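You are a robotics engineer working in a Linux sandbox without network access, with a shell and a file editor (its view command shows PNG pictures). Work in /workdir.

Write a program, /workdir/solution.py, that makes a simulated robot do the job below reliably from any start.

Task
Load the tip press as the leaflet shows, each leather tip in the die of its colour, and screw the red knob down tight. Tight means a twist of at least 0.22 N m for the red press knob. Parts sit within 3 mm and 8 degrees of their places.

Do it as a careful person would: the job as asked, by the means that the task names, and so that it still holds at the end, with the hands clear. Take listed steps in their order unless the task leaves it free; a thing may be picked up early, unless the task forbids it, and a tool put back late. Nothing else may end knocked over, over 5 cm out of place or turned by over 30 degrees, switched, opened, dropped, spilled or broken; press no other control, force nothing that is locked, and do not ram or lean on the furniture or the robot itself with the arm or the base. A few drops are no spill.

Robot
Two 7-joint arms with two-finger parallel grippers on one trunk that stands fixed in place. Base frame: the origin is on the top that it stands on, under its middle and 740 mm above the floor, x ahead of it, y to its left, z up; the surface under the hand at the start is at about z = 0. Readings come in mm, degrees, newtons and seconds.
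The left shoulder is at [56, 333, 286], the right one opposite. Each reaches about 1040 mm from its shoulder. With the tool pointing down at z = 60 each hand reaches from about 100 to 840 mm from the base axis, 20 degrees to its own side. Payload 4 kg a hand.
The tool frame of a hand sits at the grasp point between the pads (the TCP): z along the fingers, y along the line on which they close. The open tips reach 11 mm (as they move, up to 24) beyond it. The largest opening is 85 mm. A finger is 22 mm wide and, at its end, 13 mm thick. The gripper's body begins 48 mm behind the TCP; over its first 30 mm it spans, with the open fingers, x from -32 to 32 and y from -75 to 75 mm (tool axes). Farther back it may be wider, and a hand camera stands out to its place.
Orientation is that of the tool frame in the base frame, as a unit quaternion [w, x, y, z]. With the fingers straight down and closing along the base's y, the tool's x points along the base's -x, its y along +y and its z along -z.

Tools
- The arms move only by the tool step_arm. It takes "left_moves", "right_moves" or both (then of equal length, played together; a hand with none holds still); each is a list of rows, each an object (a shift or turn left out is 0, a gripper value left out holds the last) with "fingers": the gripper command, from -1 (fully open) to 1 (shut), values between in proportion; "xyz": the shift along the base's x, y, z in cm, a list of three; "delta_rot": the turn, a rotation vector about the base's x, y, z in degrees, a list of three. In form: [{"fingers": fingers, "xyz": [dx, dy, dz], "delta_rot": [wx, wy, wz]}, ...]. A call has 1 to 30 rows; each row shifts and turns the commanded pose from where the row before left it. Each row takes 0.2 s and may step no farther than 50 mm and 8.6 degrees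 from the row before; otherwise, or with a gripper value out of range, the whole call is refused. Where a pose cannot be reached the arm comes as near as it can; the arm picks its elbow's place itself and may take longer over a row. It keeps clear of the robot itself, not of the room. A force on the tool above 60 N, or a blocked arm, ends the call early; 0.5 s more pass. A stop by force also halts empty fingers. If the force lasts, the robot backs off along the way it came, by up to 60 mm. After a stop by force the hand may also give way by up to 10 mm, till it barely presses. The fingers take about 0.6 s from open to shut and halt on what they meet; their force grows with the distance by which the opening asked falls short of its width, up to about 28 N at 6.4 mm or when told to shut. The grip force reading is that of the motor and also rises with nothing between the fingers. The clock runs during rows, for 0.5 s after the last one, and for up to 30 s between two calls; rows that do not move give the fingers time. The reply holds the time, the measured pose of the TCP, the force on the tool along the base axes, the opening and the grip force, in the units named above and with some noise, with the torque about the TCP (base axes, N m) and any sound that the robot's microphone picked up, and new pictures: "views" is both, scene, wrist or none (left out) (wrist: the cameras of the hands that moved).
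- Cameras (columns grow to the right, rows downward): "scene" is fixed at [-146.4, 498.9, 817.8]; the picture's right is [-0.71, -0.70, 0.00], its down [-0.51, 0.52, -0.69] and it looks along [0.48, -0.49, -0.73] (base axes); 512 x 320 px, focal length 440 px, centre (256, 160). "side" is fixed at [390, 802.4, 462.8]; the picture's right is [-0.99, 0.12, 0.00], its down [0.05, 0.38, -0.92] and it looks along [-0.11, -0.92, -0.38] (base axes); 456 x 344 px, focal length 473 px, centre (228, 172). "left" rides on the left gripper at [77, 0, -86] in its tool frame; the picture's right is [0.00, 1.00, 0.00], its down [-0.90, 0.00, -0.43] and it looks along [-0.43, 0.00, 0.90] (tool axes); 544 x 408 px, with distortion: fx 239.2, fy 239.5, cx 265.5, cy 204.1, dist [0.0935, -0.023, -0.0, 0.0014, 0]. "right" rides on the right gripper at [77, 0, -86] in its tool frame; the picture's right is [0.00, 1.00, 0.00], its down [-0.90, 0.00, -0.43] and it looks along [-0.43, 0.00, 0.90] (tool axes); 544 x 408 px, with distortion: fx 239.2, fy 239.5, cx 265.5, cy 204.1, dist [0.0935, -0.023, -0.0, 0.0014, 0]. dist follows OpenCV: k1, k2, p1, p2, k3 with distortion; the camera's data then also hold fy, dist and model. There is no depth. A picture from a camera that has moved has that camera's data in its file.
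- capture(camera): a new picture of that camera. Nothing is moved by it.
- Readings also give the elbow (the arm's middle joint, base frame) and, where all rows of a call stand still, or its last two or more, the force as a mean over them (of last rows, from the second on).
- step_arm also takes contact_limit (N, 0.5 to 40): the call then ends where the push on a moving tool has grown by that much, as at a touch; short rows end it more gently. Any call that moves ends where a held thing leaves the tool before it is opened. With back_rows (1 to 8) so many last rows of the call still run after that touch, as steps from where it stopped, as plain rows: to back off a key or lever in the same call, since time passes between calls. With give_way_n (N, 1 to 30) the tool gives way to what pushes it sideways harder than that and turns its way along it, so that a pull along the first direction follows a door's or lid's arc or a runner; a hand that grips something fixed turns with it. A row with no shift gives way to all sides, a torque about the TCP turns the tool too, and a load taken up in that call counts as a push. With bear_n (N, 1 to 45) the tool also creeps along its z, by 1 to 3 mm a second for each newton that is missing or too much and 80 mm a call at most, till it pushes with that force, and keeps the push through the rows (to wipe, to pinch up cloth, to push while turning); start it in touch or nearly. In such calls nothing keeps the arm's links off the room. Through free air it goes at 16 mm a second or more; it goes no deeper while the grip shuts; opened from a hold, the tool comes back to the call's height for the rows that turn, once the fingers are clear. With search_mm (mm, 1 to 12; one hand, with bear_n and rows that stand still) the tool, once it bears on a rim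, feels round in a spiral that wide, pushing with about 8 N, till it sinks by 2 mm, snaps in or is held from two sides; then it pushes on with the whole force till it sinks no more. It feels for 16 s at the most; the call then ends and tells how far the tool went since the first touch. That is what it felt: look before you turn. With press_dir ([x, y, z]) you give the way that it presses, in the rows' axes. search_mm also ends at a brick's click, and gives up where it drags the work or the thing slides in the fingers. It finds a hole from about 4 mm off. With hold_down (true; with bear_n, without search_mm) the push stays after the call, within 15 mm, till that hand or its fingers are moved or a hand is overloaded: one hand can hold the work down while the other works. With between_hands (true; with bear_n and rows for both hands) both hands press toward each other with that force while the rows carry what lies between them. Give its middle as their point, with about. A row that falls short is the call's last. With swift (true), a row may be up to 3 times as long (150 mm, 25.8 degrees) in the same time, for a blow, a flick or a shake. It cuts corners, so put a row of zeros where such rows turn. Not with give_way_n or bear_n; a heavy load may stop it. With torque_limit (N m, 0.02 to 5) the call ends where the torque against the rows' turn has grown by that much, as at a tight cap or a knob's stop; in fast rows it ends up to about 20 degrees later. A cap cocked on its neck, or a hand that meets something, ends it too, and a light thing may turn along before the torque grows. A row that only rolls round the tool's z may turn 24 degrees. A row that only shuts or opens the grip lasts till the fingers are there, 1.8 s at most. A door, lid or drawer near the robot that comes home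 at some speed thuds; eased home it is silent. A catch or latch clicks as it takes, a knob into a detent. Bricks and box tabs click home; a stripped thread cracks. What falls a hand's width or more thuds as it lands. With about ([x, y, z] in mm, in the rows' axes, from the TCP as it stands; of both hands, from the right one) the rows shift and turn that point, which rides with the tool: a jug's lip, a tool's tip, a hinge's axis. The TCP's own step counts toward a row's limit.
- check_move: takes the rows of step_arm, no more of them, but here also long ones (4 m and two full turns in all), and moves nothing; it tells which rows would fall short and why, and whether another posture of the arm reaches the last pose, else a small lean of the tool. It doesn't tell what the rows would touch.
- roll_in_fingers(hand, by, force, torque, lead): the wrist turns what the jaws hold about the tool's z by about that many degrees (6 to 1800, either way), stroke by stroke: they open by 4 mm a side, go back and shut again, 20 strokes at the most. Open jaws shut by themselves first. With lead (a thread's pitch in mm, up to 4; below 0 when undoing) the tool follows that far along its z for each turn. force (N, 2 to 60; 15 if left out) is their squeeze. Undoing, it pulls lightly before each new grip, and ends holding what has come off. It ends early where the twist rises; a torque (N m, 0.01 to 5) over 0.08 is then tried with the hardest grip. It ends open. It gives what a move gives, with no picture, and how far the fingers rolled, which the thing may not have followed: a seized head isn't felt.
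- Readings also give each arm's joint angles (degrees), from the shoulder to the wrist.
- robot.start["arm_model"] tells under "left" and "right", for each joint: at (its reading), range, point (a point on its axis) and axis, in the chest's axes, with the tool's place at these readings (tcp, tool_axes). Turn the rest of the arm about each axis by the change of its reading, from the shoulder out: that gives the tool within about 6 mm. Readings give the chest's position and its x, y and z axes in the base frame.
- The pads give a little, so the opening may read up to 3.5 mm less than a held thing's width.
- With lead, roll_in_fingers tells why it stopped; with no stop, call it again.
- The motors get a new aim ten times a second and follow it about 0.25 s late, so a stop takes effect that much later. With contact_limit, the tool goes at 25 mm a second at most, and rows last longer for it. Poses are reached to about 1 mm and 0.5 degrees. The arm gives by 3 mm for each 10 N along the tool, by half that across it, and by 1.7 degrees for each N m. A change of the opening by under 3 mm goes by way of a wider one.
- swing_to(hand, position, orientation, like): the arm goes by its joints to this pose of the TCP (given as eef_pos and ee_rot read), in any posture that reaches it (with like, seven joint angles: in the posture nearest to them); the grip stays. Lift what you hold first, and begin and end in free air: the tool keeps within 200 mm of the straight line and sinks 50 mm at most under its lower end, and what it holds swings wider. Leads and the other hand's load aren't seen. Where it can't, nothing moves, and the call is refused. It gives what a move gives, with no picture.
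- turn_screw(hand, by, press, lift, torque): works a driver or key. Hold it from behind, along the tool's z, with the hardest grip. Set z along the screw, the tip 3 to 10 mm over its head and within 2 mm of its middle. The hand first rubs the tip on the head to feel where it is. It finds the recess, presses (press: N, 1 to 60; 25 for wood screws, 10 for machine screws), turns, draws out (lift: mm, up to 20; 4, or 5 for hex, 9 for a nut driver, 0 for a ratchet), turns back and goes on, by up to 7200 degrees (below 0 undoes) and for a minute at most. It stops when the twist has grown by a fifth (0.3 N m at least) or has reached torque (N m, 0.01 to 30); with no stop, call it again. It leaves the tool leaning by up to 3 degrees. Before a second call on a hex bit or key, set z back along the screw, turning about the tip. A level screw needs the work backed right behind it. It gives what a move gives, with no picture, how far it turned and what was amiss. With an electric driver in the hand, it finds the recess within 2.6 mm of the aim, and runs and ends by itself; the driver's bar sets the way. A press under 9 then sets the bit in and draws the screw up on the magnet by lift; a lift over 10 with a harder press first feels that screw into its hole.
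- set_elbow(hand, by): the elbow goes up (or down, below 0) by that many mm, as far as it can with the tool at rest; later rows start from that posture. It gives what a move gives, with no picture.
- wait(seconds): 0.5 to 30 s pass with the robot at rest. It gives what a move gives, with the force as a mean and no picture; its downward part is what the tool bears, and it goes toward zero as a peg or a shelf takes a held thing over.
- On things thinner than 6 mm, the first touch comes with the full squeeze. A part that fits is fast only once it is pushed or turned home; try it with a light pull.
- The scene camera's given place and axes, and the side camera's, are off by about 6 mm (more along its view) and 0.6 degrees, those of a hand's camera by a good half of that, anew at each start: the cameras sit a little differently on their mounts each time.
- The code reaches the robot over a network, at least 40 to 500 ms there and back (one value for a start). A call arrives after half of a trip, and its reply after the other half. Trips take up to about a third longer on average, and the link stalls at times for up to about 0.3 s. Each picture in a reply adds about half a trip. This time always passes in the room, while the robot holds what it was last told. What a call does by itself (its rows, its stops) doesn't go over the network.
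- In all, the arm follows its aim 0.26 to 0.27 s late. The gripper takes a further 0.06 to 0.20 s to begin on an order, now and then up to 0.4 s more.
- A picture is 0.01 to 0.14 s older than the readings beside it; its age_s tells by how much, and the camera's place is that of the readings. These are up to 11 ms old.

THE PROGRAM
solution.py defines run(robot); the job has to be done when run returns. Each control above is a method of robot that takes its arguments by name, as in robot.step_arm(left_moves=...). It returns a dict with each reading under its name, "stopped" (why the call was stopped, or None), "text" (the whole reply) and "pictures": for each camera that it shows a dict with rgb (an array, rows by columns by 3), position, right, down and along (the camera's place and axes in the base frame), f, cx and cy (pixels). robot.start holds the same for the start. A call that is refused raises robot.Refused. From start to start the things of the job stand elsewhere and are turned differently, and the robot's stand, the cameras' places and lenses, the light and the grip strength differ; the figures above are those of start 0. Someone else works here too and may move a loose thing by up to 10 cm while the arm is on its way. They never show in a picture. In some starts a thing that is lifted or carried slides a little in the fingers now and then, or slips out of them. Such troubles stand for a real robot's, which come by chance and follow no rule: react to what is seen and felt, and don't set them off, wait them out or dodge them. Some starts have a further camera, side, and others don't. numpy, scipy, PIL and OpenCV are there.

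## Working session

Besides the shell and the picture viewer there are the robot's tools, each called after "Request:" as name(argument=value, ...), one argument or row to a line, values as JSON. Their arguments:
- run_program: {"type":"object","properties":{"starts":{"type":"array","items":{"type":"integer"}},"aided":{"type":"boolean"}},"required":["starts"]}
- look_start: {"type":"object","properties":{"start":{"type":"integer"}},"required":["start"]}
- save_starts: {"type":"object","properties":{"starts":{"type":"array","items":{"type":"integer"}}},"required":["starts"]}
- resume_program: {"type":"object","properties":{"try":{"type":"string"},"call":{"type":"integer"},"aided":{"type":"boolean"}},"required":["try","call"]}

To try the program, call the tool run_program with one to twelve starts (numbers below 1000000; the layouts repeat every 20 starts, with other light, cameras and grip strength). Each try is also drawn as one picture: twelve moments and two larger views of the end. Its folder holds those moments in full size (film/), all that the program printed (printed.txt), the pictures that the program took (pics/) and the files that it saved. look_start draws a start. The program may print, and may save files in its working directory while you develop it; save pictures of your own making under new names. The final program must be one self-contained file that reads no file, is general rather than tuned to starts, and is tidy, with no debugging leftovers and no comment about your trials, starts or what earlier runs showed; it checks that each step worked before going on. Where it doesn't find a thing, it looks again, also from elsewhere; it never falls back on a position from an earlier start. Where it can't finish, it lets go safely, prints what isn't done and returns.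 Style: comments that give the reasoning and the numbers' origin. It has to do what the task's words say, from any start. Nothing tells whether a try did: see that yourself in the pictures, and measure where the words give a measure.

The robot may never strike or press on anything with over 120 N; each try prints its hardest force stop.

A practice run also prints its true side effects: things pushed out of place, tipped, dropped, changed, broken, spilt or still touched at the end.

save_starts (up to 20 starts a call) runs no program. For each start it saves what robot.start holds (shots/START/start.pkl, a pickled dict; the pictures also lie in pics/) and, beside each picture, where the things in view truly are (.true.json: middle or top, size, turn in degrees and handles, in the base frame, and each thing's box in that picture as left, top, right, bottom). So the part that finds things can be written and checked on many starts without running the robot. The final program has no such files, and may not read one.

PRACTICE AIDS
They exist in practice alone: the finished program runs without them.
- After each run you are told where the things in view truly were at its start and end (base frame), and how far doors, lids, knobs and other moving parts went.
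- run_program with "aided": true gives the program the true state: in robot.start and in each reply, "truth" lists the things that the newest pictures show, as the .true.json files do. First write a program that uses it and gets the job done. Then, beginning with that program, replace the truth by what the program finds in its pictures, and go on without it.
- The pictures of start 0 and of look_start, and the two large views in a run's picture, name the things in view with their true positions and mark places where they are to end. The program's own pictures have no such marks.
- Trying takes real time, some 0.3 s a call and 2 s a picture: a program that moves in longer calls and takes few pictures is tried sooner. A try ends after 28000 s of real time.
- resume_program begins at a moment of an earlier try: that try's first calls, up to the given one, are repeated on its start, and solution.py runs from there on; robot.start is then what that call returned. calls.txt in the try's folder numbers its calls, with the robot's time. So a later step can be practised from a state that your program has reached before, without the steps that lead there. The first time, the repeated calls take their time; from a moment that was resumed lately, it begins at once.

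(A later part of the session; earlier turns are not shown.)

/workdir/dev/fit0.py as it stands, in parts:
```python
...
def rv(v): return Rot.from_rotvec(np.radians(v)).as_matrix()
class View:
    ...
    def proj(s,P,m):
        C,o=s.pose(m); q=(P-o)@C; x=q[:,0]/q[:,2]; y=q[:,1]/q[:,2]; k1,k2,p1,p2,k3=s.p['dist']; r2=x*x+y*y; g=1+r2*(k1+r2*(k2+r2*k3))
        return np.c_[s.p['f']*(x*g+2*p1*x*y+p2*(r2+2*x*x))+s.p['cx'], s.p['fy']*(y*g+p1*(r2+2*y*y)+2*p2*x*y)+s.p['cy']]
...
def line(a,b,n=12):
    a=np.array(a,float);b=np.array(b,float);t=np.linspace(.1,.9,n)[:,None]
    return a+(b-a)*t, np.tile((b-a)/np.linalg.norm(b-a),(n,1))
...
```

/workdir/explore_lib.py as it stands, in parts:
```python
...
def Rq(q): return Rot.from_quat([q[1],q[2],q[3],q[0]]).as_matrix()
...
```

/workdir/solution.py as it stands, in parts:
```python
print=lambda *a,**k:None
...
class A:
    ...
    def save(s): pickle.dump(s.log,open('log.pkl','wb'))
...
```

View /workdir/pics/a.png

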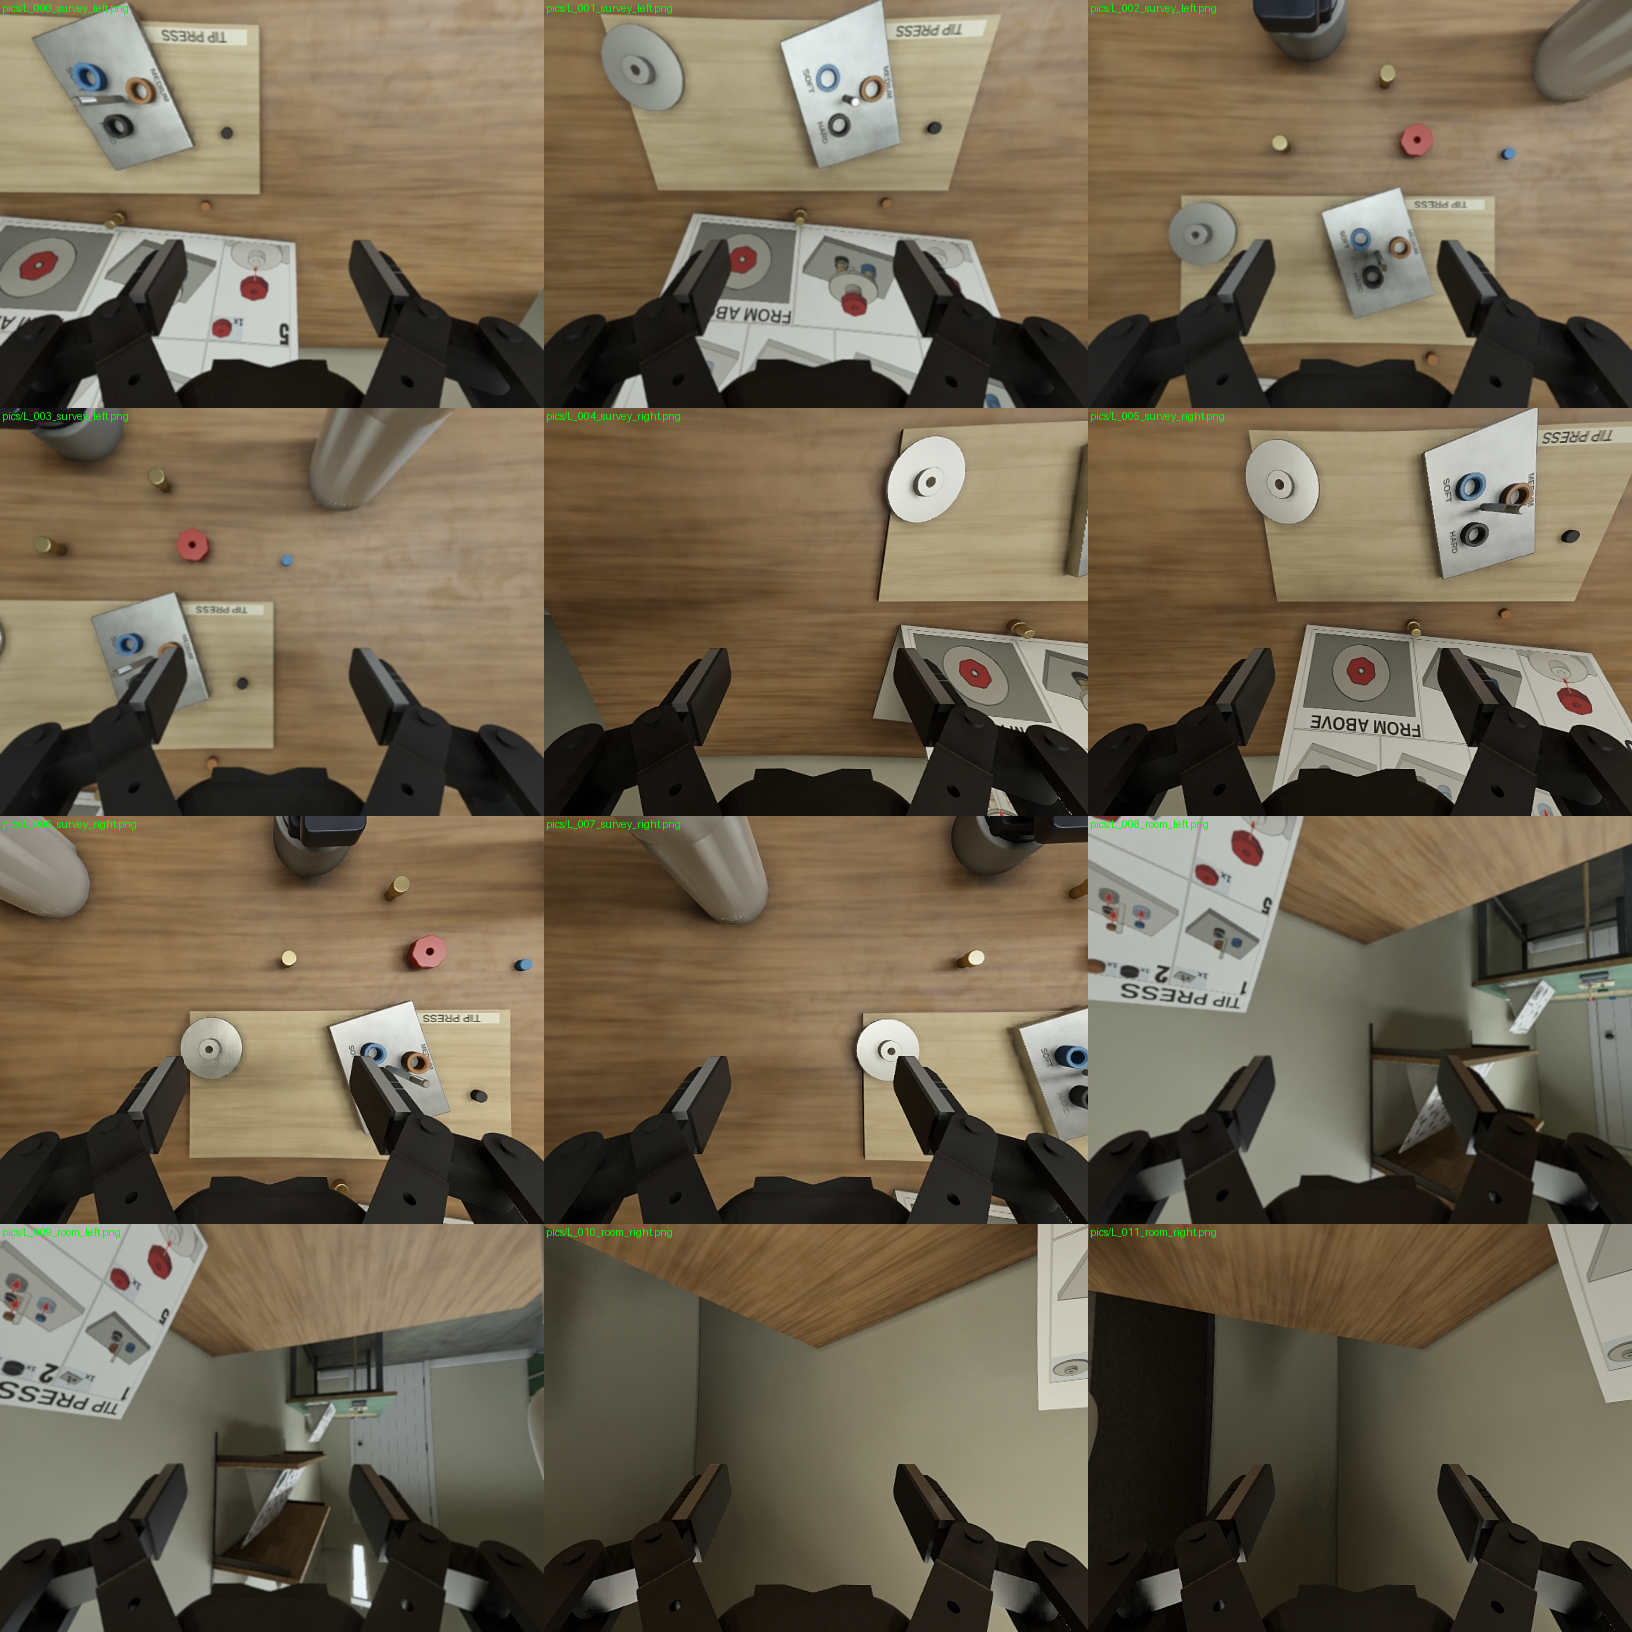

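Request:
run_program(
  starts=[20,21,22,23,24,26,27,28,29],
)

```text
start 20: the program ran to its end; ended at 33 s after 14 calls; force stops 0; side effects: none; picture: runs/009_start20/film.png
truly, at the start (base frame, mm): tip press base middle [308.0, -32.0, 52.0], turned -93.0 degrees; blue leather tip middle [385.0, -78.0, 13.0], turned 60.0 degrees; brass plunger middle [406.0, 209.0, 14.0], turned 76.0 degrees; brown leather tip middle [256.0, 237.0, 4.0], turned 10.0 degrees; brass plunger middle [313.0, 223.0, 14.0], turned 146.0 degrees; black leather tip middle [222.0, -3.0, 13.0], turned 27.0 degrees; brass plunger middle [149.0, 96.0, 14.0], turned 22.0 degrees; pressure plate middle [338.0, -271.0, 15.0], turned 108.0 degrees; red press knob middle [245.0, -203.0, 20.0], turned -36.0 degrees; tip press board middle [313.0, -33.0, 5.0], turned -93.0 degrees; tip press leaflet middle [582.0, 73.0, 133.0], turned -90.0 degrees
truly, at the end (base frame, mm): tip press base middle [308.0, -32.0, 52.0], turned -93.0 degrees; blue leather tip middle [385.0, -78.0, 13.0], turned 60.0 degrees; brass plunger middle [406.0, 209.0, 14.0], turned 76.0 degrees; brown leather tip middle [256.0, 237.0, 4.0], turned 10.0 degrees; brass plunger middle [313.0, 223.0, 14.0], turned 146.0 degrees; black leather tip middle [222.0, -3.0, 13.0], turned 27.0 degrees; brass plunger middle [149.0, 96.0, 14.0], turned 22.0 degrees; pressure plate middle [338.0, -271.0, 15.0], turned 108.0 degrees; red press knob middle [245.0, -203.0, 20.0], turned -36.0 degrees

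start 21: the program ran to its end; ended at 35 s after 14 calls; force stops 0; side effects: none; picture: runs/009_start21/film.png
truly, at the start (base frame, mm): tip press base middle [260.0, -54.0, 52.0], turned 57.0 degrees; blue leather tip middle [135.0, 166.0, 4.0], turned -154.0 degrees; brass plunger middle [397.0, -2.0, 23.0], turned 118.0 degrees; brown leather tip middle [315.0, 59.0, 13.0], turned 14.0 degrees; brass plunger middle [432.0, -147.0, 14.0], turned 178.0 degrees; black leather tip middle [431.0, -71.0, 4.0], turned -135.0 degrees; brass plunger middle [410.0, 209.0, 14.0], turned -124.0 degrees; pressure plate middle [421.0, -306.0, 10.0], turned 42.0 degrees; red press knob middle [237.0, -256.0, 20.0], turned -143.0 degrees; tip press leaflet middle [568.0, 43.0, 133.0], turned -88.0 degrees; tip press board middle [318.0, -60.0, 5.0], turned -90.0 degrees
truly, at the end (base frame, mm): tip press base middle [260.0, -54.0, 52.0], turned 57.0 degrees; blue leather tip middle [135.0, 166.0, 4.0], turned -154.0 degrees; brass plunger middle [397.0, -2.0, 23.0], turned 118.0 degrees; brown leather tip middle [315.0, 59.0, 13.0], turned 14.0 degrees; brass plunger middle [432.0, -147.0, 14.0], turned 178.0 degrees; black leather tip middle [431.0, -71.0, 4.0], turned -135.0 degrees; brass plunger middle [410.0, 209.0, 14.0], turned -124.0 degrees; pressure plate middle [421.0, -306.0, 10.0], turned 42.0 degrees; red press knob middle [237.0, -256.0, 20.0], turned -143.0 degrees

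start 22: the program ran to its end; ended at 29 s after 14 calls; force stops 0; side effects: none; picture: runs/009_start22/film.png
truly, at the start (base frame, mm): tip press base middle [278.0, -63.0, 52.0], turned 97.0 degrees; blue leather tip middle [296.0, -258.0, 13.0], turned -164.0 degrees; brass plunger middle [473.0, -159.0, 9.0], turned 14.0 degrees; brown leather tip middle [256.0, 174.0, 4.0], turned -111.0 degrees; brass plunger middle [384.0, 159.0, 14.0], turned -138.0 degrees; black leather tip middle [312.0, 202.0, 4.0], turned -101.0 degrees; brass plunger middle [320.0, 163.0, 14.0], turned -137.0 degrees; pressure plate middle [221.0, -280.0, 17.0], turned 98.0 degrees; red press knob middle [136.0, 2.0, 11.0], turned -166.0 degrees; tip press leaflet middle [596.0, -123.0, 133.0], turned -97.0 degrees; tip press board middle [313.0, -70.0, 5.0], turned -93.0 degrees
truly, at the end (base frame, mm): tip press base middle [278.0, -63.0, 52.0], turned 97.0 degrees; blue leather tip middle [296.0, -258.0, 13.0], turned -164.0 degrees; brass plunger middle [473.0, -159.0, 9.0], turned 14.0 degrees; brown leather tip middle [256.0, 174.0, 4.0], turned -111.0 degrees; brass plunger middle [384.0, 159.0, 14.0], turned -138.0 degrees; black leather tip middle [312.0, 202.0, 4.0], turned -101.0 degrees; brass plunger middle [320.0, 163.0, 14.0], turned -137.0 degrees; pressure plate middle [221.0, -280.0, 17.0], turned 98.0 degrees; red press knob middle [136.0, 2.0, 11.0], turned -166.0 degrees

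start 23: the program ran to its end; ended at 28 s after 14 calls; force stops 0; side effects: none; picture: runs/009_start23/film.png
truly, at the start (base frame, mm): tip press base middle [263.0, -10.0, 52.0], turned -90.0 degrees; brass plunger middle [351.0, -69.0, 23.0], turned 119.0 degrees; brown leather tip middle [204.0, -245.0, 4.0], turned 125.0 degrees; brass plunger middle [127.0, 70.0, 14.0], turned 174.0 degrees; black leather tip middle [300.0, 99.0, 13.0], turned 47.0 degrees; brass plunger middle [397.0, 194.0, 14.0], turned 175.0 degrees; pressure plate middle [103.0, -61.0, 10.0], turned -3.0 degrees; red press knob middle [180.0, 123.0, 20.0], turned 55.0 degrees; tip press leaflet middle [520.0, -58.0, 133.0], turned -82.0 degrees; tip press board middle [268.0, -10.0, 5.0], turned -90.0 degrees
truly, at the end (base frame, mm): tip press base middle [263.0, -10.0, 52.0], turned -90.0 degrees; blue leather tip middle [300.0, 224.0, 4.0], turned 133.0 degrees; brass plunger middle [351.0, -69.0, 23.0], turned 119.0 degrees; brown leather tip middle [204.0, -245.0, 4.0], turned 125.0 degrees; brass plunger middle [127.0, 70.0, 14.0], turned 174.0 degrees; black leather tip middle [300.0, 99.0, 13.0], turned 47.0 degrees; brass plunger middle [397.0, 194.0, 14.0], turned 175.0 degrees; pressure plate middle [103.0, -61.0, 10.0], turned -3.0 degrees; red press knob middle [180.0, 123.0, 20.0], turned 55.0 degrees

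start 24: the program ran to its end; ended at 32 s after 14 calls; force stops 0; side effects: none; picture: runs/009_start24/film.png
truly, at the start (base frame, mm): tip press base middle [297.0, -86.0, 52.0], turned 103.0 degrees; blue leather tip middle [255.0, 148.0, 4.0], turned -129.0 degrees; brass plunger middle [390.0, -37.0, 23.0], turned -12.0 degrees; brown leather tip middle [132.0, 35.0, 4.0], turned 89.0 degrees; brass plunger middle [188.0, 84.0, 14.0], turned 139.0 degrees; black leather tip middle [184.0, -21.0, 4.0], turned -169.0 degrees; brass plunger middle [433.0, 154.0, 14.0], turned -98.0 degrees; pressure plate middle [330.0, -232.0, 19.0], turned 71.0 degrees; red press knob middle [154.0, -108.0, 11.0], turned 140.0 degrees; tip press leaflet middle [587.0, -157.0, 133.0], turned -77.0 degrees; tip press board middle [318.0, -60.0, 5.0], turned -90.0 degrees
truly, at the end (base frame, mm): tip press base middle [297.0, -86.0, 52.0], turned 103.0 degrees; blue leather tip middle [255.0, 148.0, 4.0], turned -129.0 degrees; brass plunger middle [390.0, -37.0, 23.0], turned -12.0 degrees; brown leather tip middle [132.0, 35.0, 4.0], turned 89.0 degrees; brass plunger middle [188.0, 84.0, 14.0], turned 139.0 degrees; black leather tip middle [184.0, -21.0, 4.0], turned -169.0 degrees; brass plunger middle [433.0, 154.0, 14.0], turned -98.0 degrees; pressure plate middle [330.0, -232.0, 19.0], turned 71.0 degrees; red press knob middle [154.0, -108.0, 11.0], turned 140.0 degrees; tip press leaflet middle [587.0, -157.0, 133.0], turned -77.0 degrees

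start 26: the program ran to its end; ended at 32 s after 14 calls; force stops 0; side effects: none; picture: runs/009_start26/film.png
truly, at the start (base frame, mm): tip press base middle [263.0, 40.0, 52.0], turned -90.0 degrees; blue leather tip middle [346.0, 89.0, 13.0], turned 12.0 degrees; brass plunger middle [259.0, 303.0, 14.0], turned -149.0 degrees; brown leather tip middle [314.0, 250.0, 7.0], turned 3.0 degrees; brass plunger middle [105.0, 249.0, 9.0], turned -158.0 degrees; black leather tip middle [123.0, -26.0, 4.0], turned 41.0 degrees; brass plunger middle [76.0, 155.0, 14.0], turned 91.0 degrees; pressure plate middle [174.0, -204.0, 10.0], turned 86.0 degrees; red press knob middle [234.0, 156.0, 20.0], turned -151.0 degrees; tip press leaflet middle [488.0, 29.0, 133.0], turned -88.0 degrees; tip press board middle [268.0, 40.0, 5.0], turned -90.0 degrees
truly, at the end (base frame, mm): tip press base middle [263.0, 40.0, 52.0], turned -90.0 degrees; blue leather tip middle [346.0, 89.0, 13.0], turned 12.0 degrees; brass plunger middle [259.0, 303.0, 14.0], turned -149.0 degrees; brown leather tip middle [314.0, 250.0, 7.0], turned 3.0 degrees; brass plunger middle [105.0, 249.0, 9.0], turned -158.0 degrees; black leather tip middle [123.0, -26.0, 4.0], turned 41.0 degrees; brass plunger middle [76.0, 155.0, 14.0], turned 91.0 degrees; pressure plate middle [174.0, -204.0, 10.0], turned 86.0 degrees; red press knob middle [234.0, 156.0, 20.0], turned -151.0 degrees

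start 27: the program ran to its end; ended at 35 s after 14 calls; force stops 0; side effects: none; picture: runs/009_start27/film.png
truly, at the start (base frame, mm): tip press base middle [184.0, 67.0, 52.0], turned -125.0 degrees; blue leather tip middle [294.0, 137.0, 13.0], turned -32.0 degrees; brass plunger middle [278.0, 330.0, 14.0], turned 26.0 degrees; brown leather tip middle [249.0, 370.0, 4.0], turned -16.0 degrees; black leather tip middle [299.0, 66.0, 13.0], turned 118.0 degrees; brass plunger middle [156.0, 194.0, 23.0], turned 13.0 degrees; pressure plate middle [279.0, -101.0, 19.0], turned -43.0 degrees; red press knob middle [129.0, -130.0, 11.0], turned -42.0 degrees; tip press leaflet middle [487.0, 39.0, 133.0], turned -92.0 degrees; tip press board middle [218.0, 90.0, 5.0], turned -90.0 degrees
truly, at the end (base frame, mm): tip press base middle [184.0, 67.0, 52.0], turned -125.0 degrees; blue leather tip middle [294.0, 137.0, 13.0], turned -32.0 degrees; brass plunger middle [278.0, 330.0, 14.0], turned 26.0 degrees; brown leather tip middle [249.0, 370.0, 4.0], turned -16.0 degrees; brass plunger middle [7.0, 101.0, 14.0], turned -154.0 degrees; black leather tip middle [299.0, 66.0, 13.0], turned 118.0 degrees; brass plunger middle [156.0, 194.0, 23.0], turned 13.0 degrees; pressure plate middle [279.0, -101.0, 19.0], turned -43.0 degrees; red press knob middle [129.0, -130.0, 11.0], turned -42.0 degrees

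start 28: the program ran to its end; ended at 33 s after 14 calls; force stops 0; side effects: none; picture: runs/009_start28/film.png
truly, at the start (base frame, mm): tip press base middle [219.0, -39.0, 52.0], turned -43.0 degrees; brass plunger middle [395.0, 119.0, 14.0], turned 102.0 degrees; brown leather tip middle [79.0, -86.0, 4.0], turned -19.0 degrees; brass plunger middle [394.0, -7.0, 14.0], turned 72.0 degrees; black leather tip middle [259.0, 80.0, 13.0], turned 108.0 degrees; brass plunger middle [200.0, 180.0, 14.0], turned -126.0 degrees; pressure plate middle [318.0, -336.0, 10.0], turned 81.0 degrees; red press knob middle [183.0, -312.0, 11.0], turned 128.0 degrees; tip press leaflet middle [530.0, -88.0, 133.0], turned -88.0 degrees; tip press board middle [268.0, -60.0, 5.0], turned -90.0 degrees
truly, at the end (base frame, mm): tip press base middle [219.0, -39.0, 52.0], turned -43.0 degrees; brass plunger middle [395.0, 119.0, 14.0], turned 102.0 degrees; brown leather tip middle [79.0, -86.0, 4.0], turned -19.0 degrees; brass plunger middle [394.0, -7.0, 14.0], turned 72.0 degrees; black leather tip middle [259.0, 80.0, 13.0], turned 108.0 degrees; brass plunger middle [200.0, 180.0, 14.0], turned -126.0 degrees; pressure plate middle [318.0, -336.0, 10.0], turned 81.0 degrees; red press knob middle [183.0, -312.0, 11.0], turned 128.0 degrees; tip press leaflet middle [530.0, -88.0, 133.0], turned -88.0 degrees

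start 29: the program ran to its end; ended at 31 s after 14 calls; force stops 0; side effects: none; picture: runs/009_start29/film.png
truly, at the start (base frame, mm): tip press base middle [311.0, -41.0, 52.0], turned -90.0 degrees; blue leather tip middle [276.0, 67.0, 13.0], turned 38.0 degrees; brass plunger middle [407.0, 155.0, 23.0], turned -19.0 degrees; brown leather tip middle [334.0, 215.0, 4.0], turned -116.0 degrees; brass plunger middle [443.0, 108.0, 14.0], turned 59.0 degrees; black leather tip middle [394.0, -125.0, 13.0], turned 177.0 degrees; brass plunger middle [436.0, -66.0, 14.0], turned -109.0 degrees; pressure plate middle [320.0, -191.0, 19.0], turned -170.0 degrees; red press knob middle [133.0, 20.0, 11.0], turned -3.0 degrees; tip press leaflet middle [590.0, 28.0, 133.0], turned -94.0 degrees; tip press board middle [316.0, -41.0, 5.0], turned -90.0 degrees
truly, at the end (base frame, mm): tip press base middle [311.0, -41.0, 52.0], turned -90.0 degrees; blue leather tip middle [276.0, 67.0, 13.0], turned 38.0 degrees; brass plunger middle [407.0, 155.0, 23.0], turned -19.0 degrees; brown leather tip middle [334.0, 215.0, 4.0], turned -116.0 degrees; brass plunger middle [443.0, 108.0, 14.0], turned 59.0 degrees; black leather tip middle [394.0, -125.0, 13.0], turned 177.0 degrees; brass plunger middle [436.0, -66.0, 14.0], turned -109.0 degrees; pressure plate middle [320.0, -191.0, 19.0], turned -170.0 degrees; red press knob middle [133.0, 20.0, 11.0], turned -3.0 degrees
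```

```bash
cd /workdir; python3 -c "
import pickle,numpy as np
from explore_lib import Rq
np.set_printoptions(precision=2,suppress=True,linewidth=200)
for s in range(20):
    d=pickle.load(open(f'shots/{s}/start.pkl','rb'));o=[]
    for h in('left','right'):
        p=d['pictures'][h];R=Rq(d[h+'_ee_rot']);o+=[(R.T@(p['position']-d[h+'_eef_pos'])).round(0),R.T@p['along']]
    print(s,*o,p['f'],p['cx'],p['cy'],p['dist'][0],np.round(d['left_joint angles']).astype(int),np.round(d['right_joint angles']).astype(int),d['arm_model']['left']['point'][1])
"
```

```text
0 [ 77.  -0. -86.] [-0.43  0.    0.9 ] [ 76.   0. -86.] [-0.43  0.    0.9 ] 239.2 265.5 204.1 0.0935 [-51  31 -84  91  31  86 146] [ 34  15 -10  86   3  79 136] [55.8, 333.4, 0.0]
1 [ 76.   1. -86.] [-0.43 -0.    0.9 ] [ 77.   0. -86.] [-0.43  0.    0.9 ] 239.2 265.5 204.1 0.0935 [ -2  24 -42  91  17  71 137] [-46  37 -87  91  37  88 138] [59.8, 335.4, 0.0]
2 [ 77.   1. -86.] [-0.43 -0.    0.9 ] [ 77.  -0. -87.] [-0.43 -0.    0.9 ] 239.2 265.5 204.1 0.0935 [-17  32 -52  86  25  75 142] [ -3  19 -40  87  12  78 142] [58.4, 335.1, 0.0]
3 [ 77.   1. -86.] [-0.43 -0.    0.9 ] [ 77.  -0. -86.] [-0.43  0.    0.9 ] 239.2 265.5 204.1 0.0935 [-31  27 -66  79  25  89 147] [ 11  25 -30  85  12  73 138] [57.3, 334.6, 0.0]
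4 [ 77.   0. -86.] [-0.43 -0.    0.9 ] [ 77.  -0. -86.] [-0.43 -0.    0.9 ] 239.2 265.5 204.1 0.0935 [ -3  22 -40  94  15  70 140] [-30  36 -59  83  31  78 150] [59.8, 335.4, 0.0]
5 [ 77.  -1. -86.] [-0.43 -0.    0.9 ] [ 76.   0. -86.] [-0.43  0.    0.9 ] 239.2 265.5 204.1 0.0935 [  44   26   69   89  -24   82 -153] [ 23  23 -16  70   6  88 142] [63.7, 333.9, 0.0]
6 [ 76.   1. -86.] [-0.43 -0.    0.9 ] [ 77.   0. -86.] [-0.43 -0.    0.9 ] 239.2 265.5 204.1 0.0935 [ -20   18   21   91   -7   72 -138] [ 52  28  -1  63   0  89 127] [58.2, 335.1, 0.0]
7 [ 78.   0. -86.] [-0.43 -0.    0.9 ] [ 77.  -1. -86.] [-0.43 -0.    0.9 ] 239.2 265.5 204.1 0.0935 [  26   15   60   86  -13   86 -146] [ 46  22   0  84   0  75 134] [62.3, 334.9, 0.0]
8 [ 77.  -1. -86.] [-0.43  0.    0.9 ] [ 77.   0. -86.] [-0.43  0.    0.9 ] 239.2 265.5 204.1 0.0935 [ -5  13 -33  87   7  83 152] [-31  22 -72  90  21  83 138] [59.5, 335.4, 0.0]
9 [ 78.   0. -86.] [-0.43 -0.    0.9 ] [ 77.  -0. -86.] [-0.43 -0.    0.9 ] 239.2 265.5 204.1 0.0935 [-16  29 -49  83  22  78 146] [  8  24 -32  89  13  71 139] [58.5, 335.2, 0.0]
10 [ 77.  -1. -86.] [-0.43  0.    0.9 ] [ 76.   0. -86.] [-0.43  0.    0.9 ] 239.2 265.5 204.1 0.0935 [  3  22 -35  90  13  72 140] [-31  29 -67  80  26  88 145] [60.3, 335.4, 0.0]
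11 [ 77.  -0. -86.] [-0.43  0.    0.9 ] [ 77.  -0. -86.] [-0.43  0.    0.9 ] 239.2 265.5 204.1 0.0935 [-59  32 -92  94  32  88 146] [ 45  18   1  76   0  86 136] [55.4, 332.7, 0.0]
12 [ 77.  -0. -86.] [-0.43 -0.    0.9 ] [ 76.   0. -87.] [-0.43  0.    0.9 ] 239.2 265.5 204.1 0.0935 [-30  25 -59  86  22  81 150] [ -8  18 -45  84  13  83 143] [57.3, 334.6, 0.0]
13 [ 76.  -1. -86.] [-0.43 -0.    0.9 ] [ 77.   0. -87.] [-0.43 -0.    0.9 ] 239.2 265.5 204.1 0.0935 [ -8  23 -28  91  12  69 157] [  0  23 -38  92  15  70 139] [59.3, 335.3, 0.0]
14 [ 76.   0. -86.] [-0.43 -0.    0.9 ] [ 77.   0. -86.] [-0.43 -0.    0.9 ] 239.2 265.5 204.1 0.0935 [-24  21 -48  81  15  85 157] [ -2  20 -40  82  13  83 141] [57.9, 334.9, 0.0]
15 [ 76.   1. -86.] [-0.43  0.    0.9 ] [ 78.   0. -86.] [-0.43  0.    0.9 ] 239.2 265.5 204.1 0.0935 [  6  22 -29  93  11  68 142] [-32  33 -71  86  31  83 140] [60.6, 335.3, 0.0]
16 [ 77.   1. -86.] [-0.43 -0.    0.9 ] [ 77.   0. -86.] [-0.43 -0.    0.9 ] 239.2 265.5 204.1 0.0935 [  12   23   38   88  -15   74 -151] [ 43  19  -3  81   1  80 134] [61.1, 335.3, 0.0]
17 [ 76.   0. -86.] [-0.43 -0.    0.9 ] [ 78.   1. -87.] [-0.43 -0.    0.9 ] 239.2 265.5 204.1 0.0935 [-11  22 -29  94  11  68 160] [-20  19 -57  89  16  80 142] [59.0, 335.3, 0.0]
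18 [ 78.   0. -86.] [-0.43  0.    0.9 ] [ 77.  -1. -86.] [-0.43  0.    0.9 ] 239.2 265.5 204.1 0.0935 [  25   17   55   83  -14   87 -150] [ 50  26   0  80   0  74 131] [62.3, 334.9, 0.0]
19 [ 77.  -0. -86.] [-0.43 -0.    0.9 ] [ 76.  -0. -86.] [-0.43 -0.    0.9 ] 239.2 265.5 204.1 0.0935 [-52  31 -83  95  31  82 146] [ 45  20  -1  74   0  87 134] [55.8, 333.3, 0.0]
```

```bash
cd /workdir
python3 -c "
import pickle,numpy as np
from explore_lib import Rq
np.set_printoptions(precision=2,suppress=True,linewidth=200)
for run in ('003_start0','009_start27','008_start11'):
  L=pickle.load(open(f'runs/{run}/log.pkl','rb'))
  for t,d in L[:10]:
    for h,p in d['pictures'].items():
        R=Rq(d[h+'_ee_rot']);print(run,h,R.T@(p['position']-d[h+'_eef_pos']),R.T@p['along']*100,R.T@p['right']*100)
"
```

```text
003_start0 right [ 76.3   -0.07 -86.92] [-42.87  -0.02  90.35] [ -0.03 100.     0.01]
003_start0 right [ 76.4   0.1 -86.6] [-42.94   0.03  90.31] [ -0.01 100.    -0.06]
003_start0 right [ 76.11   0.05 -86.27] [-43.     0.02  90.28] [  0.05 100.    -0.01]
003_start0 right [ 76.48   0.16 -86.4 ] [-42.92  -0.    90.32] [  0.08 100.01   0.06]
003_start0 right [ 76.57   0.63 -86.32] [-43.02  -0.06  90.28] [ -0.09 100.     0.02]
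003_start0 right [ 76.32  -0.18 -86.4 ] [-42.88   0.09  90.35] [ 0.09 99.99 -0.06]
003_start0 right [ 76.43  -0.42 -86.15] [-42.89   0.15  90.34] [  0.07 100.    -0.14]
003_start0 right [ 76.8   -0.4  -86.38] [-43.     0.17  90.29] [  0.07 100.    -0.14]
003_start0 right [ 76.94  -0.7  -86.19] [-43.06   0.18  90.25] [  0.09 100.    -0.15]
003_start0 right [ 77.11  -0.12 -86.22] [-43.24   0.05  90.17] [ -0.05 100.    -0.07]
009_start27 left [ 77.22  -0.79 -86.24] [-43.     0.12  90.28] [  0.07 100.    -0.1 ]
009_start27 left [ 77.4   -0.61 -86.2 ] [-42.93   0.    90.32] [  0.04 100.     0.02]
009_start27 left [ 77.45  -0.69 -85.83] [-43.02  -0.07  90.27] [ -0.07 100.     0.04]
009_start27 left [ 76.95  -0.93 -86.18] [-42.88   0.08  90.35] [  0.08 100.    -0.05]
009_start27 right [ 76.83  -0.08 -86.56] [-42.85  -0.05  90.35] [  0.06 100.     0.09]
009_start27 right [ 76.35  -0.25 -86.6 ] [-42.9   -0.08  90.33] [ -0.06 100.     0.06]
009_start27 right [ 76.62   0.1  -86.66] [-42.78  -0.    90.39] [ -0.01 100.    -0.  ]
009_start27 right [ 76.71   0.   -86.33] [-43.03  -0.02  90.27] [ -0.08 100.    -0.01]
008_start11 left [ 77.32  -0.29 -86.04] [-43.07   0.13  90.24] [  0.21 100.    -0.05]
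008_start11 left [ 77.18  -0.75 -86.16] [-42.96   0.23  90.31] [  0.28 100.    -0.12]
008_start11 left [ 77.58  -0.5  -85.88] [-43.15   0.    90.21] [  0.21 100.     0.11]
008_start11 left [ 77.58  -0.7  -85.88] [-43.18   0.16  90.19] [  0.28 100.    -0.04]
008_start11 right [ 76.57  -0.22 -86.55] [-43.03   0.17  90.26] [  0.14 100.    -0.12]
008_start11 right [ 76.17  -0.12 -86.65] [-43.01   0.11  90.28] [  0.15 100.    -0.06]
008_start11 right [ 76.62  -0.01 -86.6 ] [-43.08  -0.04  90.25] [  0.11 100.     0.09]
008_start11 right [ 76.38  -0.12 -86.81] [-42.95   0.01  90.31] [  0.3  100.     0.12]
008_start11 left [ 76.94   0.16 -86.77] [-43.01   0.23  90.28] [  0.04 100.    -0.25]
008_start11 left [ 77.19   0.75 -86.73] [-42.93   0.03  90.31] [ -0.02 100.01  -0.04]
```

Request:
run_program(
  starts=[30,32,33,34,35,36,37,38,39],
)

```text
start 30: the program ran to its end; ended at 30 s after 14 calls; force stops 0; side effects: none; picture: runs/010_start30/film.png
truly, at the start (base frame, mm): tip press base middle [264.0, -97.0, 50.0], turned 0.0 degrees; blue leather tip middle [273.0, 95.0, 13.0], turned 143.0 degrees; brass plunger middle [301.0, 177.0, 14.0], turned -91.0 degrees; brown leather tip middle [437.0, -87.0, 4.0], turned -73.0 degrees; brass plunger middle [163.0, -111.0, 14.0], turned 101.0 degrees; black leather tip middle [249.0, 214.0, 4.0], turned -20.0 degrees; brass plunger middle [200.0, 82.0, 9.0], turned -124.0 degrees; pressure plate middle [339.0, -283.0, 16.0], turned 83.0 degrees; red press knob middle [426.0, -177.0, 14.0], turned 89.0 degrees; tip press leaflet middle [585.0, 32.0, 133.0], turned -97.0 degrees; tip press board middle [318.0, -60.0, 5.0], turned -90.0 degrees
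truly, at the end (base frame, mm): tip press base middle [264.0, -97.0, 50.0], turned 0.0 degrees; blue leather tip middle [273.0, 95.0, 13.0], turned 143.0 degrees; brass plunger middle [301.0, 177.0, 14.0], turned -91.0 degrees; brown leather tip middle [437.0, -87.0, 4.0], turned -73.0 degrees; brass plunger middle [163.0, -111.0, 14.0], turned 101.0 degrees; black leather tip middle [249.0, 214.0, 4.0], turned -20.0 degrees; brass plunger middle [200.0, 82.0, 9.0], turned -124.0 degrees; pressure plate middle [339.0, -283.0, 16.0], turned 83.0 degrees; red press knob middle [426.0, -177.0, 14.0], turned 89.0 degrees

start 32: the program ran to its end; ended at 30 s after 14 calls; force stops 0; side effects: none; picture: runs/010_start32/film.png
truly, at the start (base frame, mm): tip press base middle [223.0, -27.0, 49.0], turned -149.0 degrees; blue leather tip middle [413.0, 198.0, 4.0], turned 23.0 degrees; brass plunger middle [397.0, 17.0, 23.0], turned 167.0 degrees; brown leather tip middle [155.0, -173.0, 4.0], turned 148.0 degrees; brass plunger middle [385.0, 111.0, 23.0], turned -51.0 degrees; black leather tip middle [260.0, 248.0, 4.0], turned -72.0 degrees; brass plunger middle [415.0, -36.0, 23.0], turned 2.0 degrees; pressure plate middle [394.0, -211.0, 19.0], turned 180.0 degrees; red press knob middle [305.0, 101.0, 20.0], turned -92.0 degrees; tip press board middle [329.0, -19.0, 5.0], turned -90.0 degrees; tip press leaflet middle [573.0, 70.0, 133.0], turned -95.0 degrees
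truly, at the end (base frame, mm): tip press base middle [223.0, -27.0, 49.0], turned -149.0 degrees; blue leather tip middle [413.0, 198.0, 4.0], turned 23.0 degrees; brass plunger middle [397.0, 17.0, 23.0], turned 167.0 degrees; brown leather tip middle [155.0, -173.0, 4.0], turned 148.0 degrees; brass plunger middle [385.0, 111.0, 23.0], turned -51.0 degrees; black leather tip middle [260.0, 248.0, 4.0], turned -72.0 degrees; brass plunger middle [415.0, -36.0, 23.0], turned 2.0 degrees; pressure plate middle [394.0, -211.0, 19.0], turned 180.0 degrees; red press knob middle [305.0, 101.0, 20.0], turned -92.0 degrees

start 33: the program ran to its end; ended at 28 s after 14 calls; force stops 0; side effects: none; picture: runs/010_start33/film.png
truly, at the start (base frame, mm): tip press base middle [364.0, 1.0, 52.0], turned 170.0 degrees; blue leather tip middle [336.0, 235.0, 4.0], turned 86.0 degrees; brass plunger middle [146.0, 51.0, 14.0], turned 13.0 degrees; brown leather tip middle [162.0, 209.0, 4.0], turned 81.0 degrees; brass plunger middle [251.0, 270.0, 14.0], turned 131.0 degrees; black leather tip middle [213.0, 75.0, 4.0], turned 155.0 degrees; brass plunger middle [263.0, -71.0, 23.0], turned 148.0 degrees; pressure plate middle [140.0, -78.0, 10.0], turned -123.0 degrees; red press knob middle [115.0, -186.0, 11.0], turned 149.0 degrees; tip press leaflet middle [599.0, 50.0, 133.0], turned -91.0 degrees; tip press board middle [335.0, -15.0, 5.0], turned -86.0 degrees
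truly, at the end (base frame, mm): tip press base middle [364.0, 1.0, 52.0], turned 170.0 degrees; blue leather tip middle [336.0, 235.0, 4.0], turned 86.0 degrees; brass plunger middle [146.0, 51.0, 14.0], turned 13.0 degrees; brown leather tip middle [162.0, 209.0, 4.0], turned 81.0 degrees; brass plunger middle [251.0, 270.0, 14.0], turned 131.0 degrees; black leather tip middle [213.0, 75.0, 4.0], turned 155.0 degrees; brass plunger middle [263.0, -71.0, 23.0], turned 148.0 degrees; pressure plate middle [140.0, -78.0, 10.0], turned -123.0 degrees; red press knob middle [115.0, -186.0, 11.0], turned 149.0 degrees

start 34: the program ran to its end; ended at 31 s after 14 calls; force stops 0; side effects: none; picture: runs/010_start34/film.png
truly, at the start (base frame, mm): tip press base middle [300.0, -27.0, 52.0], turned 118.0 degrees; blue leather tip middle [142.0, 51.0, 4.0], turned -98.0 degrees; brass plunger middle [91.0, 113.0, 14.0], turned -26.0 degrees; brown leather tip middle [129.0, -69.0, 4.0], turned 58.0 degrees; brass plunger middle [200.0, 229.0, 14.0], turned 7.0 degrees; black leather tip middle [86.0, -45.0, 4.0], turned 37.0 degrees; brass plunger middle [260.0, 193.0, 9.0], turned 168.0 degrees; pressure plate middle [325.0, -213.0, 19.0], turned 28.0 degrees; red press knob middle [223.0, -201.0, 20.0], turned 80.0 degrees; tip press leaflet middle [500.0, -16.0, 133.0], turned -89.0 degrees; tip press board middle [279.0, -31.0, 5.0], turned -91.0 degrees
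truly, at the end (base frame, mm): tip press base middle [300.0, -27.0, 52.0], turned 118.0 degrees; blue leather tip middle [142.0, 51.0, 4.0], turned -98.0 degrees; brass plunger middle [91.0, 113.0, 14.0], turned -26.0 degrees; brown leather tip middle [129.0, -69.0, 4.0], turned 58.0 degrees; brass plunger middle [200.0, 229.0, 14.0], turned 7.0 degrees; black leather tip middle [86.0, -45.0, 4.0], turned 37.0 degrees; brass plunger middle [260.0, 193.0, 9.0], turned 168.0 degrees; pressure plate middle [325.0, -213.0, 19.0], turned 28.0 degrees; red press knob middle [223.0, -201.0, 20.0], turned 80.0 degrees

start 35: the program ran to its end; ended at 30 s after 14 calls; force stops 0; side effects: none; picture: runs/010_start35/film.png
truly, at the start (base frame, mm): tip press base middle [337.0, -60.0, 52.0], turned 139.0 degrees; blue leather tip middle [428.0, 74.0, 4.0], turned 96.0 degrees; brass plunger middle [336.0, 213.0, 14.0], turned 94.0 degrees; brown leather tip middle [144.0, -188.0, 4.0], turned -157.0 degrees; brass plunger middle [156.0, -1.0, 14.0], turned 5.0 degrees; black leather tip middle [423.0, 145.0, 4.0], turned -18.0 degrees; brass plunger middle [305.0, 75.0, 23.0], turned 164.0 degrees; pressure plate middle [141.0, -89.0, 10.0], turned 117.0 degrees; red press knob middle [233.0, -309.0, 11.0], turned 75.0 degrees; tip press leaflet middle [565.0, -75.0, 133.0], turned -87.0 degrees; tip press board middle [318.0, -60.0, 5.0], turned -90.0 degrees
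truly, at the end (base frame, mm): tip press base middle [337.0, -60.0, 52.0], turned 139.0 degrees; blue leather tip middle [428.0, 74.0, 4.0], turned 96.0 degrees; brass plunger middle [336.0, 213.0, 14.0], turned 94.0 degrees; brown leather tip middle [144.0, -188.0, 4.0], turned -157.0 degrees; brass plunger middle [156.0, -1.0, 14.0], turned 5.0 degrees; black leather tip middle [423.0, 145.0, 4.0], turned -18.0 degrees; brass plunger middle [305.0, 75.0, 23.0], turned 164.0 degrees; pressure plate middle [141.0, -89.0, 10.0], turned 117.0 degrees; red press knob middle [233.0, -309.0, 11.0], turned 75.0 degrees

start 36: the program ran to its end; ended at 34 s after 14 calls; force stops 0; side effects: none; picture: runs/010_start36/film.png
truly, at the start (base frame, mm): tip press base middle [199.0, 49.0, 48.0], turned 71.0 degrees; blue leather tip middle [229.0, -81.0, 13.0], turned 71.0 degrees; brass plunger middle [338.0, 40.0, 23.0], turned -97.0 degrees; brown leather tip middle [320.0, 363.0, 4.0], turned -48.0 degrees; brass plunger middle [215.0, 267.0, 14.0], turned 148.0 degrees; black leather tip middle [314.0, -37.0, 13.0], turned 26.0 degrees; brass plunger middle [369.0, 119.0, 23.0], turned 66.0 degrees; pressure plate middle [109.0, -119.0, 10.0], turned -127.0 degrees; red press knob middle [88.0, 98.0, 11.0], turned -126.0 degrees; tip press leaflet middle [590.0, 37.0, 133.0], turned -87.0 degrees; tip press board middle [321.0, 30.0, 5.0], turned -93.0 degrees; cue butt leaflet middle [599.0, 953.0, 513.0], turned -90.0 degrees
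truly, at the end (base frame, mm): tip press base middle [199.0, 49.0, 48.0], turned 71.0 degrees; blue leather tip middle [229.0, -81.0, 13.0], turned 71.0 degrees; brass plunger middle [338.0, 40.0, 23.0], turned -97.0 degrees; brass plunger middle [215.0, 267.0, 14.0], turned 148.0 degrees; black leather tip middle [314.0, -37.0, 13.0], turned 26.0 degrees; brass plunger middle [369.0, 119.0, 23.0], turned 66.0 degrees; pressure plate middle [109.0, -119.0, 10.0], turned -127.0 degrees; red press knob middle [88.0, 98.0, 11.0], turned -126.0 degrees

start 37: the program ran to its end; ended at 31 s after 14 calls; force stops 0; side effects: none; picture: runs/010_start37/film.png
truly, at the start (base frame, mm): tip press base middle [313.0, -10.0, 52.0], turned -90.0 degrees; blue leather tip middle [404.0, 246.0, 4.0], turned 123.0 degrees; brass plunger middle [272.0, 112.0, 23.0], turned -156.0 degrees; brown leather tip middle [242.0, 226.0, 4.0], turned 160.0 degrees; brass plunger middle [290.0, 202.0, 14.0], turned -156.0 degrees; brass plunger middle [395.0, 4.0, 23.0], turned 10.0 degrees; pressure plate middle [400.0, -195.0, 19.0], turned 0.0 degrees; red press knob middle [228.0, -247.0, 11.0], turned 7.0 degrees; tip press leaflet middle [578.0, -56.0, 133.0], turned -91.0 degrees; tip press board middle [318.0, -10.0, 5.0], turned -90.0 degrees
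truly, at the end (base frame, mm): tip press base middle [313.0, -10.0, 52.0], turned -90.0 degrees; blue leather tip middle [404.0, 246.0, 4.0], turned 123.0 degrees; brass plunger middle [272.0, 112.0, 23.0], turned -156.0 degrees; brown leather tip middle [242.0, 226.0, 4.0], turned 160.0 degrees; brass plunger middle [290.0, 202.0, 14.0], turned -156.0 degrees; black leather tip middle [135.0, -80.0, 4.0], turned 31.0 degrees; brass plunger middle [395.0, 4.0, 23.0], turned 10.0 degrees; pressure plate middle [400.0, -195.0, 19.0], turned 0.0 degrees; red press knob middle [228.0, -247.0, 11.0], turned 7.0 degrees

start 38: the program ran to its end; ended at 34 s after 14 calls; force stops 0; side effects: none; picture: runs/010_start38/film.png
truly, at the start (base frame, mm): tip press base middle [352.0, 36.0, 52.0], turned -42.0 degrees; blue leather tip middle [118.0, 52.0, 4.0], turned 133.0 degrees; brass plunger middle [118.0, 139.0, 14.0], turned 88.0 degrees; brown leather tip middle [257.0, 338.0, 4.0], turned 174.0 degrees; brass plunger middle [432.0, 193.0, 14.0], turned 95.0 degrees; black leather tip middle [197.0, 125.0, 4.0], turned 82.0 degrees; brass plunger middle [80.0, 229.0, 14.0], turned 98.0 degrees; pressure plate middle [384.0, -130.0, 16.0], turned -61.0 degrees; red press knob middle [171.0, 46.0, 11.0], turned 56.0 degrees; tip press leaflet middle [566.0, 65.0, 133.0], turned -87.0 degrees; tip press board middle [318.0, 90.0, 5.0], turned -90.0 degrees
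truly, at the end (base frame, mm): tip press base middle [352.0, 36.0, 52.0], turned -42.0 degrees; blue leather tip middle [118.0, 52.0, 4.0], turned 133.0 degrees; brass plunger middle [118.0, 139.0, 14.0], turned 88.0 degrees; brown leather tip middle [257.0, 338.0, 4.0], turned 174.0 degrees; brass plunger middle [432.0, 193.0, 14.0], turned 95.0 degrees; black leather tip middle [197.0, 125.0, 4.0], turned 82.0 degrees; brass plunger middle [80.0, 229.0, 14.0], turned 98.0 degrees; pressure plate middle [384.0, -130.0, 16.0], turned -61.0 degrees; red press knob middle [171.0, 46.0, 11.0], turned 56.0 degrees

start 39: the program ran to its end; ended at 36 s after 14 calls; force stops 0; side effects: none; picture: runs/010_start39/film.png
truly, at the start (base frame, mm): tip press base middle [263.0, -10.0, 52.0], turned -90.0 degrees; blue leather tip middle [103.0, 12.0, 4.0], turned 24.0 degrees; brass plunger middle [185.0, 124.0, 23.0], turned 10.0 degrees; brown leather tip middle [88.0, 147.0, 4.0], turned 25.0 degrees; brass plunger middle [225.0, 180.0, 23.0], turned -177.0 degrees; black leather tip middle [278.0, 87.0, 13.0], turned -46.0 degrees; brass plunger middle [186.0, 215.0, 9.0], turned -14.0 degrees; pressure plate middle [322.0, -198.0, 19.0], turned 25.0 degrees; red press knob middle [92.0, -99.0, 11.0], turned -136.0 degrees; tip press leaflet middle [537.0, 11.0, 133.0], turned -79.0 degrees; tip press board middle [268.0, -10.0, 5.0], turned -90.0 degrees
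truly, at the end (base frame, mm): tip press base middle [263.0, -10.0, 52.0], turned -90.0 degrees; blue leather tip middle [103.0, 12.0, 4.0], turned 24.0 degrees; brass plunger middle [185.0, 124.0, 23.0], turned 10.0 degrees; brown leather tip middle [88.0, 147.0, 4.0], turned 25.0 degrees; brass plunger middle [225.0, 180.0, 23.0], turned -177.0 degrees; black leather tip middle [278.0, 87.0, 13.0], turned -46.0 degrees; brass plunger middle [186.0, 215.0, 9.0], turned -14.0 degrees; pressure plate middle [322.0, -198.0, 19.0], turned 25.0 degrees; red press knob middle [92.0, -99.0, 11.0], turned -136.0 degrees
```

```bash
cd /workdir
cat > dev/data.py <<'E'
import pickle,glob,json,numpy as np
def truth(s):
    th={}
    for f in glob.glob(f'/workdir/shots/{s%20}/pics/*.true.json'):
        for t in json.load(open(f))['things']: th[(t['name'],tuple(t['centre']))]=t
    out=list(th.values())
    if s%20==17: out.append(dict(name='black leather tip',centre=[135,-80,4],tilt=0,yaw=0))
    return out
def surveys():
    for d in sorted(glob.glob('/workdir/runs/008_*')+glob.glob('/workdir/runs/009_*')+glob.glob('/workdir/runs/010_*'),key=lambda d:int(d.split('start')[1])%20):
        yield int(d.split('start')[1]),[r for t,r in pickle.load(open(d+'/log.pkl','rb')) if t=='survey']
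E
cat > dev/t_col.py <<'E'
from fit0 import *
from data import *
from PIL import Image,ImageDraw
cols={'blue':(0,0,255),'brown':(255,128,0),'black':(0,0,0),'brass':(200,200,0),'red':(255,0,0),'pressure':(128,128,128),'table':(120,60,60),'board':(0,200,0),'base':(0,200,200),'bside':(150,0,200)}
pts={k:[] for k in cols}
for s,L in surveys():
    T=truth(s)
    for r in L:
        h,p=list(r['pictures'].items())[0];v=View(p);im=cv2.GaussianBlur(np.log(p['rgb'].astype(np.float32)+8),(0,0),.7)
        def add(k,P):
            u=v.proj(np.array([P],float),np.zeros(6))[0]
            if 10<u[0]<534 and 10<u[1]<235:
                c=im[int(u[1]+.5),int(u[0]+.5)];pts[k].append((c[0]-c[1],c[1]-c[2],c[1]));return u
        for t in T:
            n=t['name'].split()[0];c=np.array(t['centre'])
            if t['tilt']>10: continue
            if n in('blue','brown','black'): add(n,c+[0,0,4]); c[2]<5 and add('table',c+[0,-25,-4])
            if n=='brass': add(n,c+[0,0,14]); c[2]<15 and add('table',c+[0,25,-14])
            if n=='red': add(n,c+[11,0,10])
            if n=='pressure': add(n,c+[25,0,-4])
            if 'base' in t['name']: add('base',c+rv([0,0,t['yaw']])@[55,0,-27])
            if 'board' in t['name']: add('board',c+[30,150,4]);add('board',c+[-30,-110,4])
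im=Image.new('RGB',(1500,700),'white');d=ImageDraw.Draw(im)
for k,P in pts.items():
    if not P: continue
    P=np.array(P);print(k,len(P),'rg',np.percentile(P[:,0],[2,50,98]).round(2),'gb',np.percentile(P[:,1],[2,50,98]).round(2),'G',np.percentile(P[:,2],[2,50,98]).round(2))
    for a,b,g in P:
        d.ellipse([400+a*600-2,400-b*500-2,400+a*600+2,400-b*500+2],fill=cols[k])
d.line([0,400,1500,400],fill=0);d.line([400,0,400,700],fill=0);im.save('pics/a.png')
E
python3 dev/t_col.py
```

```text
blue 69 rg [-0.4  -0.33  0.14] gb [-0.28 -0.23  0.17] G [4.59 4.84 5.07]
brown 59 rg [0.26 0.32 0.51] gb [0.35 0.42 0.53] G [4.19 4.75 5.01]
black 79 rg [-0.01  0.04  0.24] gb [-0.03  0.05  0.28] G [3.54 4.19 4.82]
brass 179 rg [0.01 0.1  0.23] gb [0.08 0.33 0.47] G [4.5  5.05 5.55]
red 68 rg [0.32 0.67 1.19] gb [-0.03  0.08  0.16] G [3.85 4.52 5.01]
pressure 60 rg [-0.03  0.02  0.08] gb [0.   0.07 0.13] G [4.43 4.93 5.47]
table 264 rg [0.06 0.21 0.39] gb [0.17 0.29 0.41] G [4.41 4.81 5.34]
board 144 rg [0.05 0.1  0.21] gb [0.13 0.23 0.31] G [4.78 5.09 5.27]
base 81 rg [-0.04  0.    0.06] gb [-0.01  0.03  0.08] G [4.76 5.3  5.56]
```

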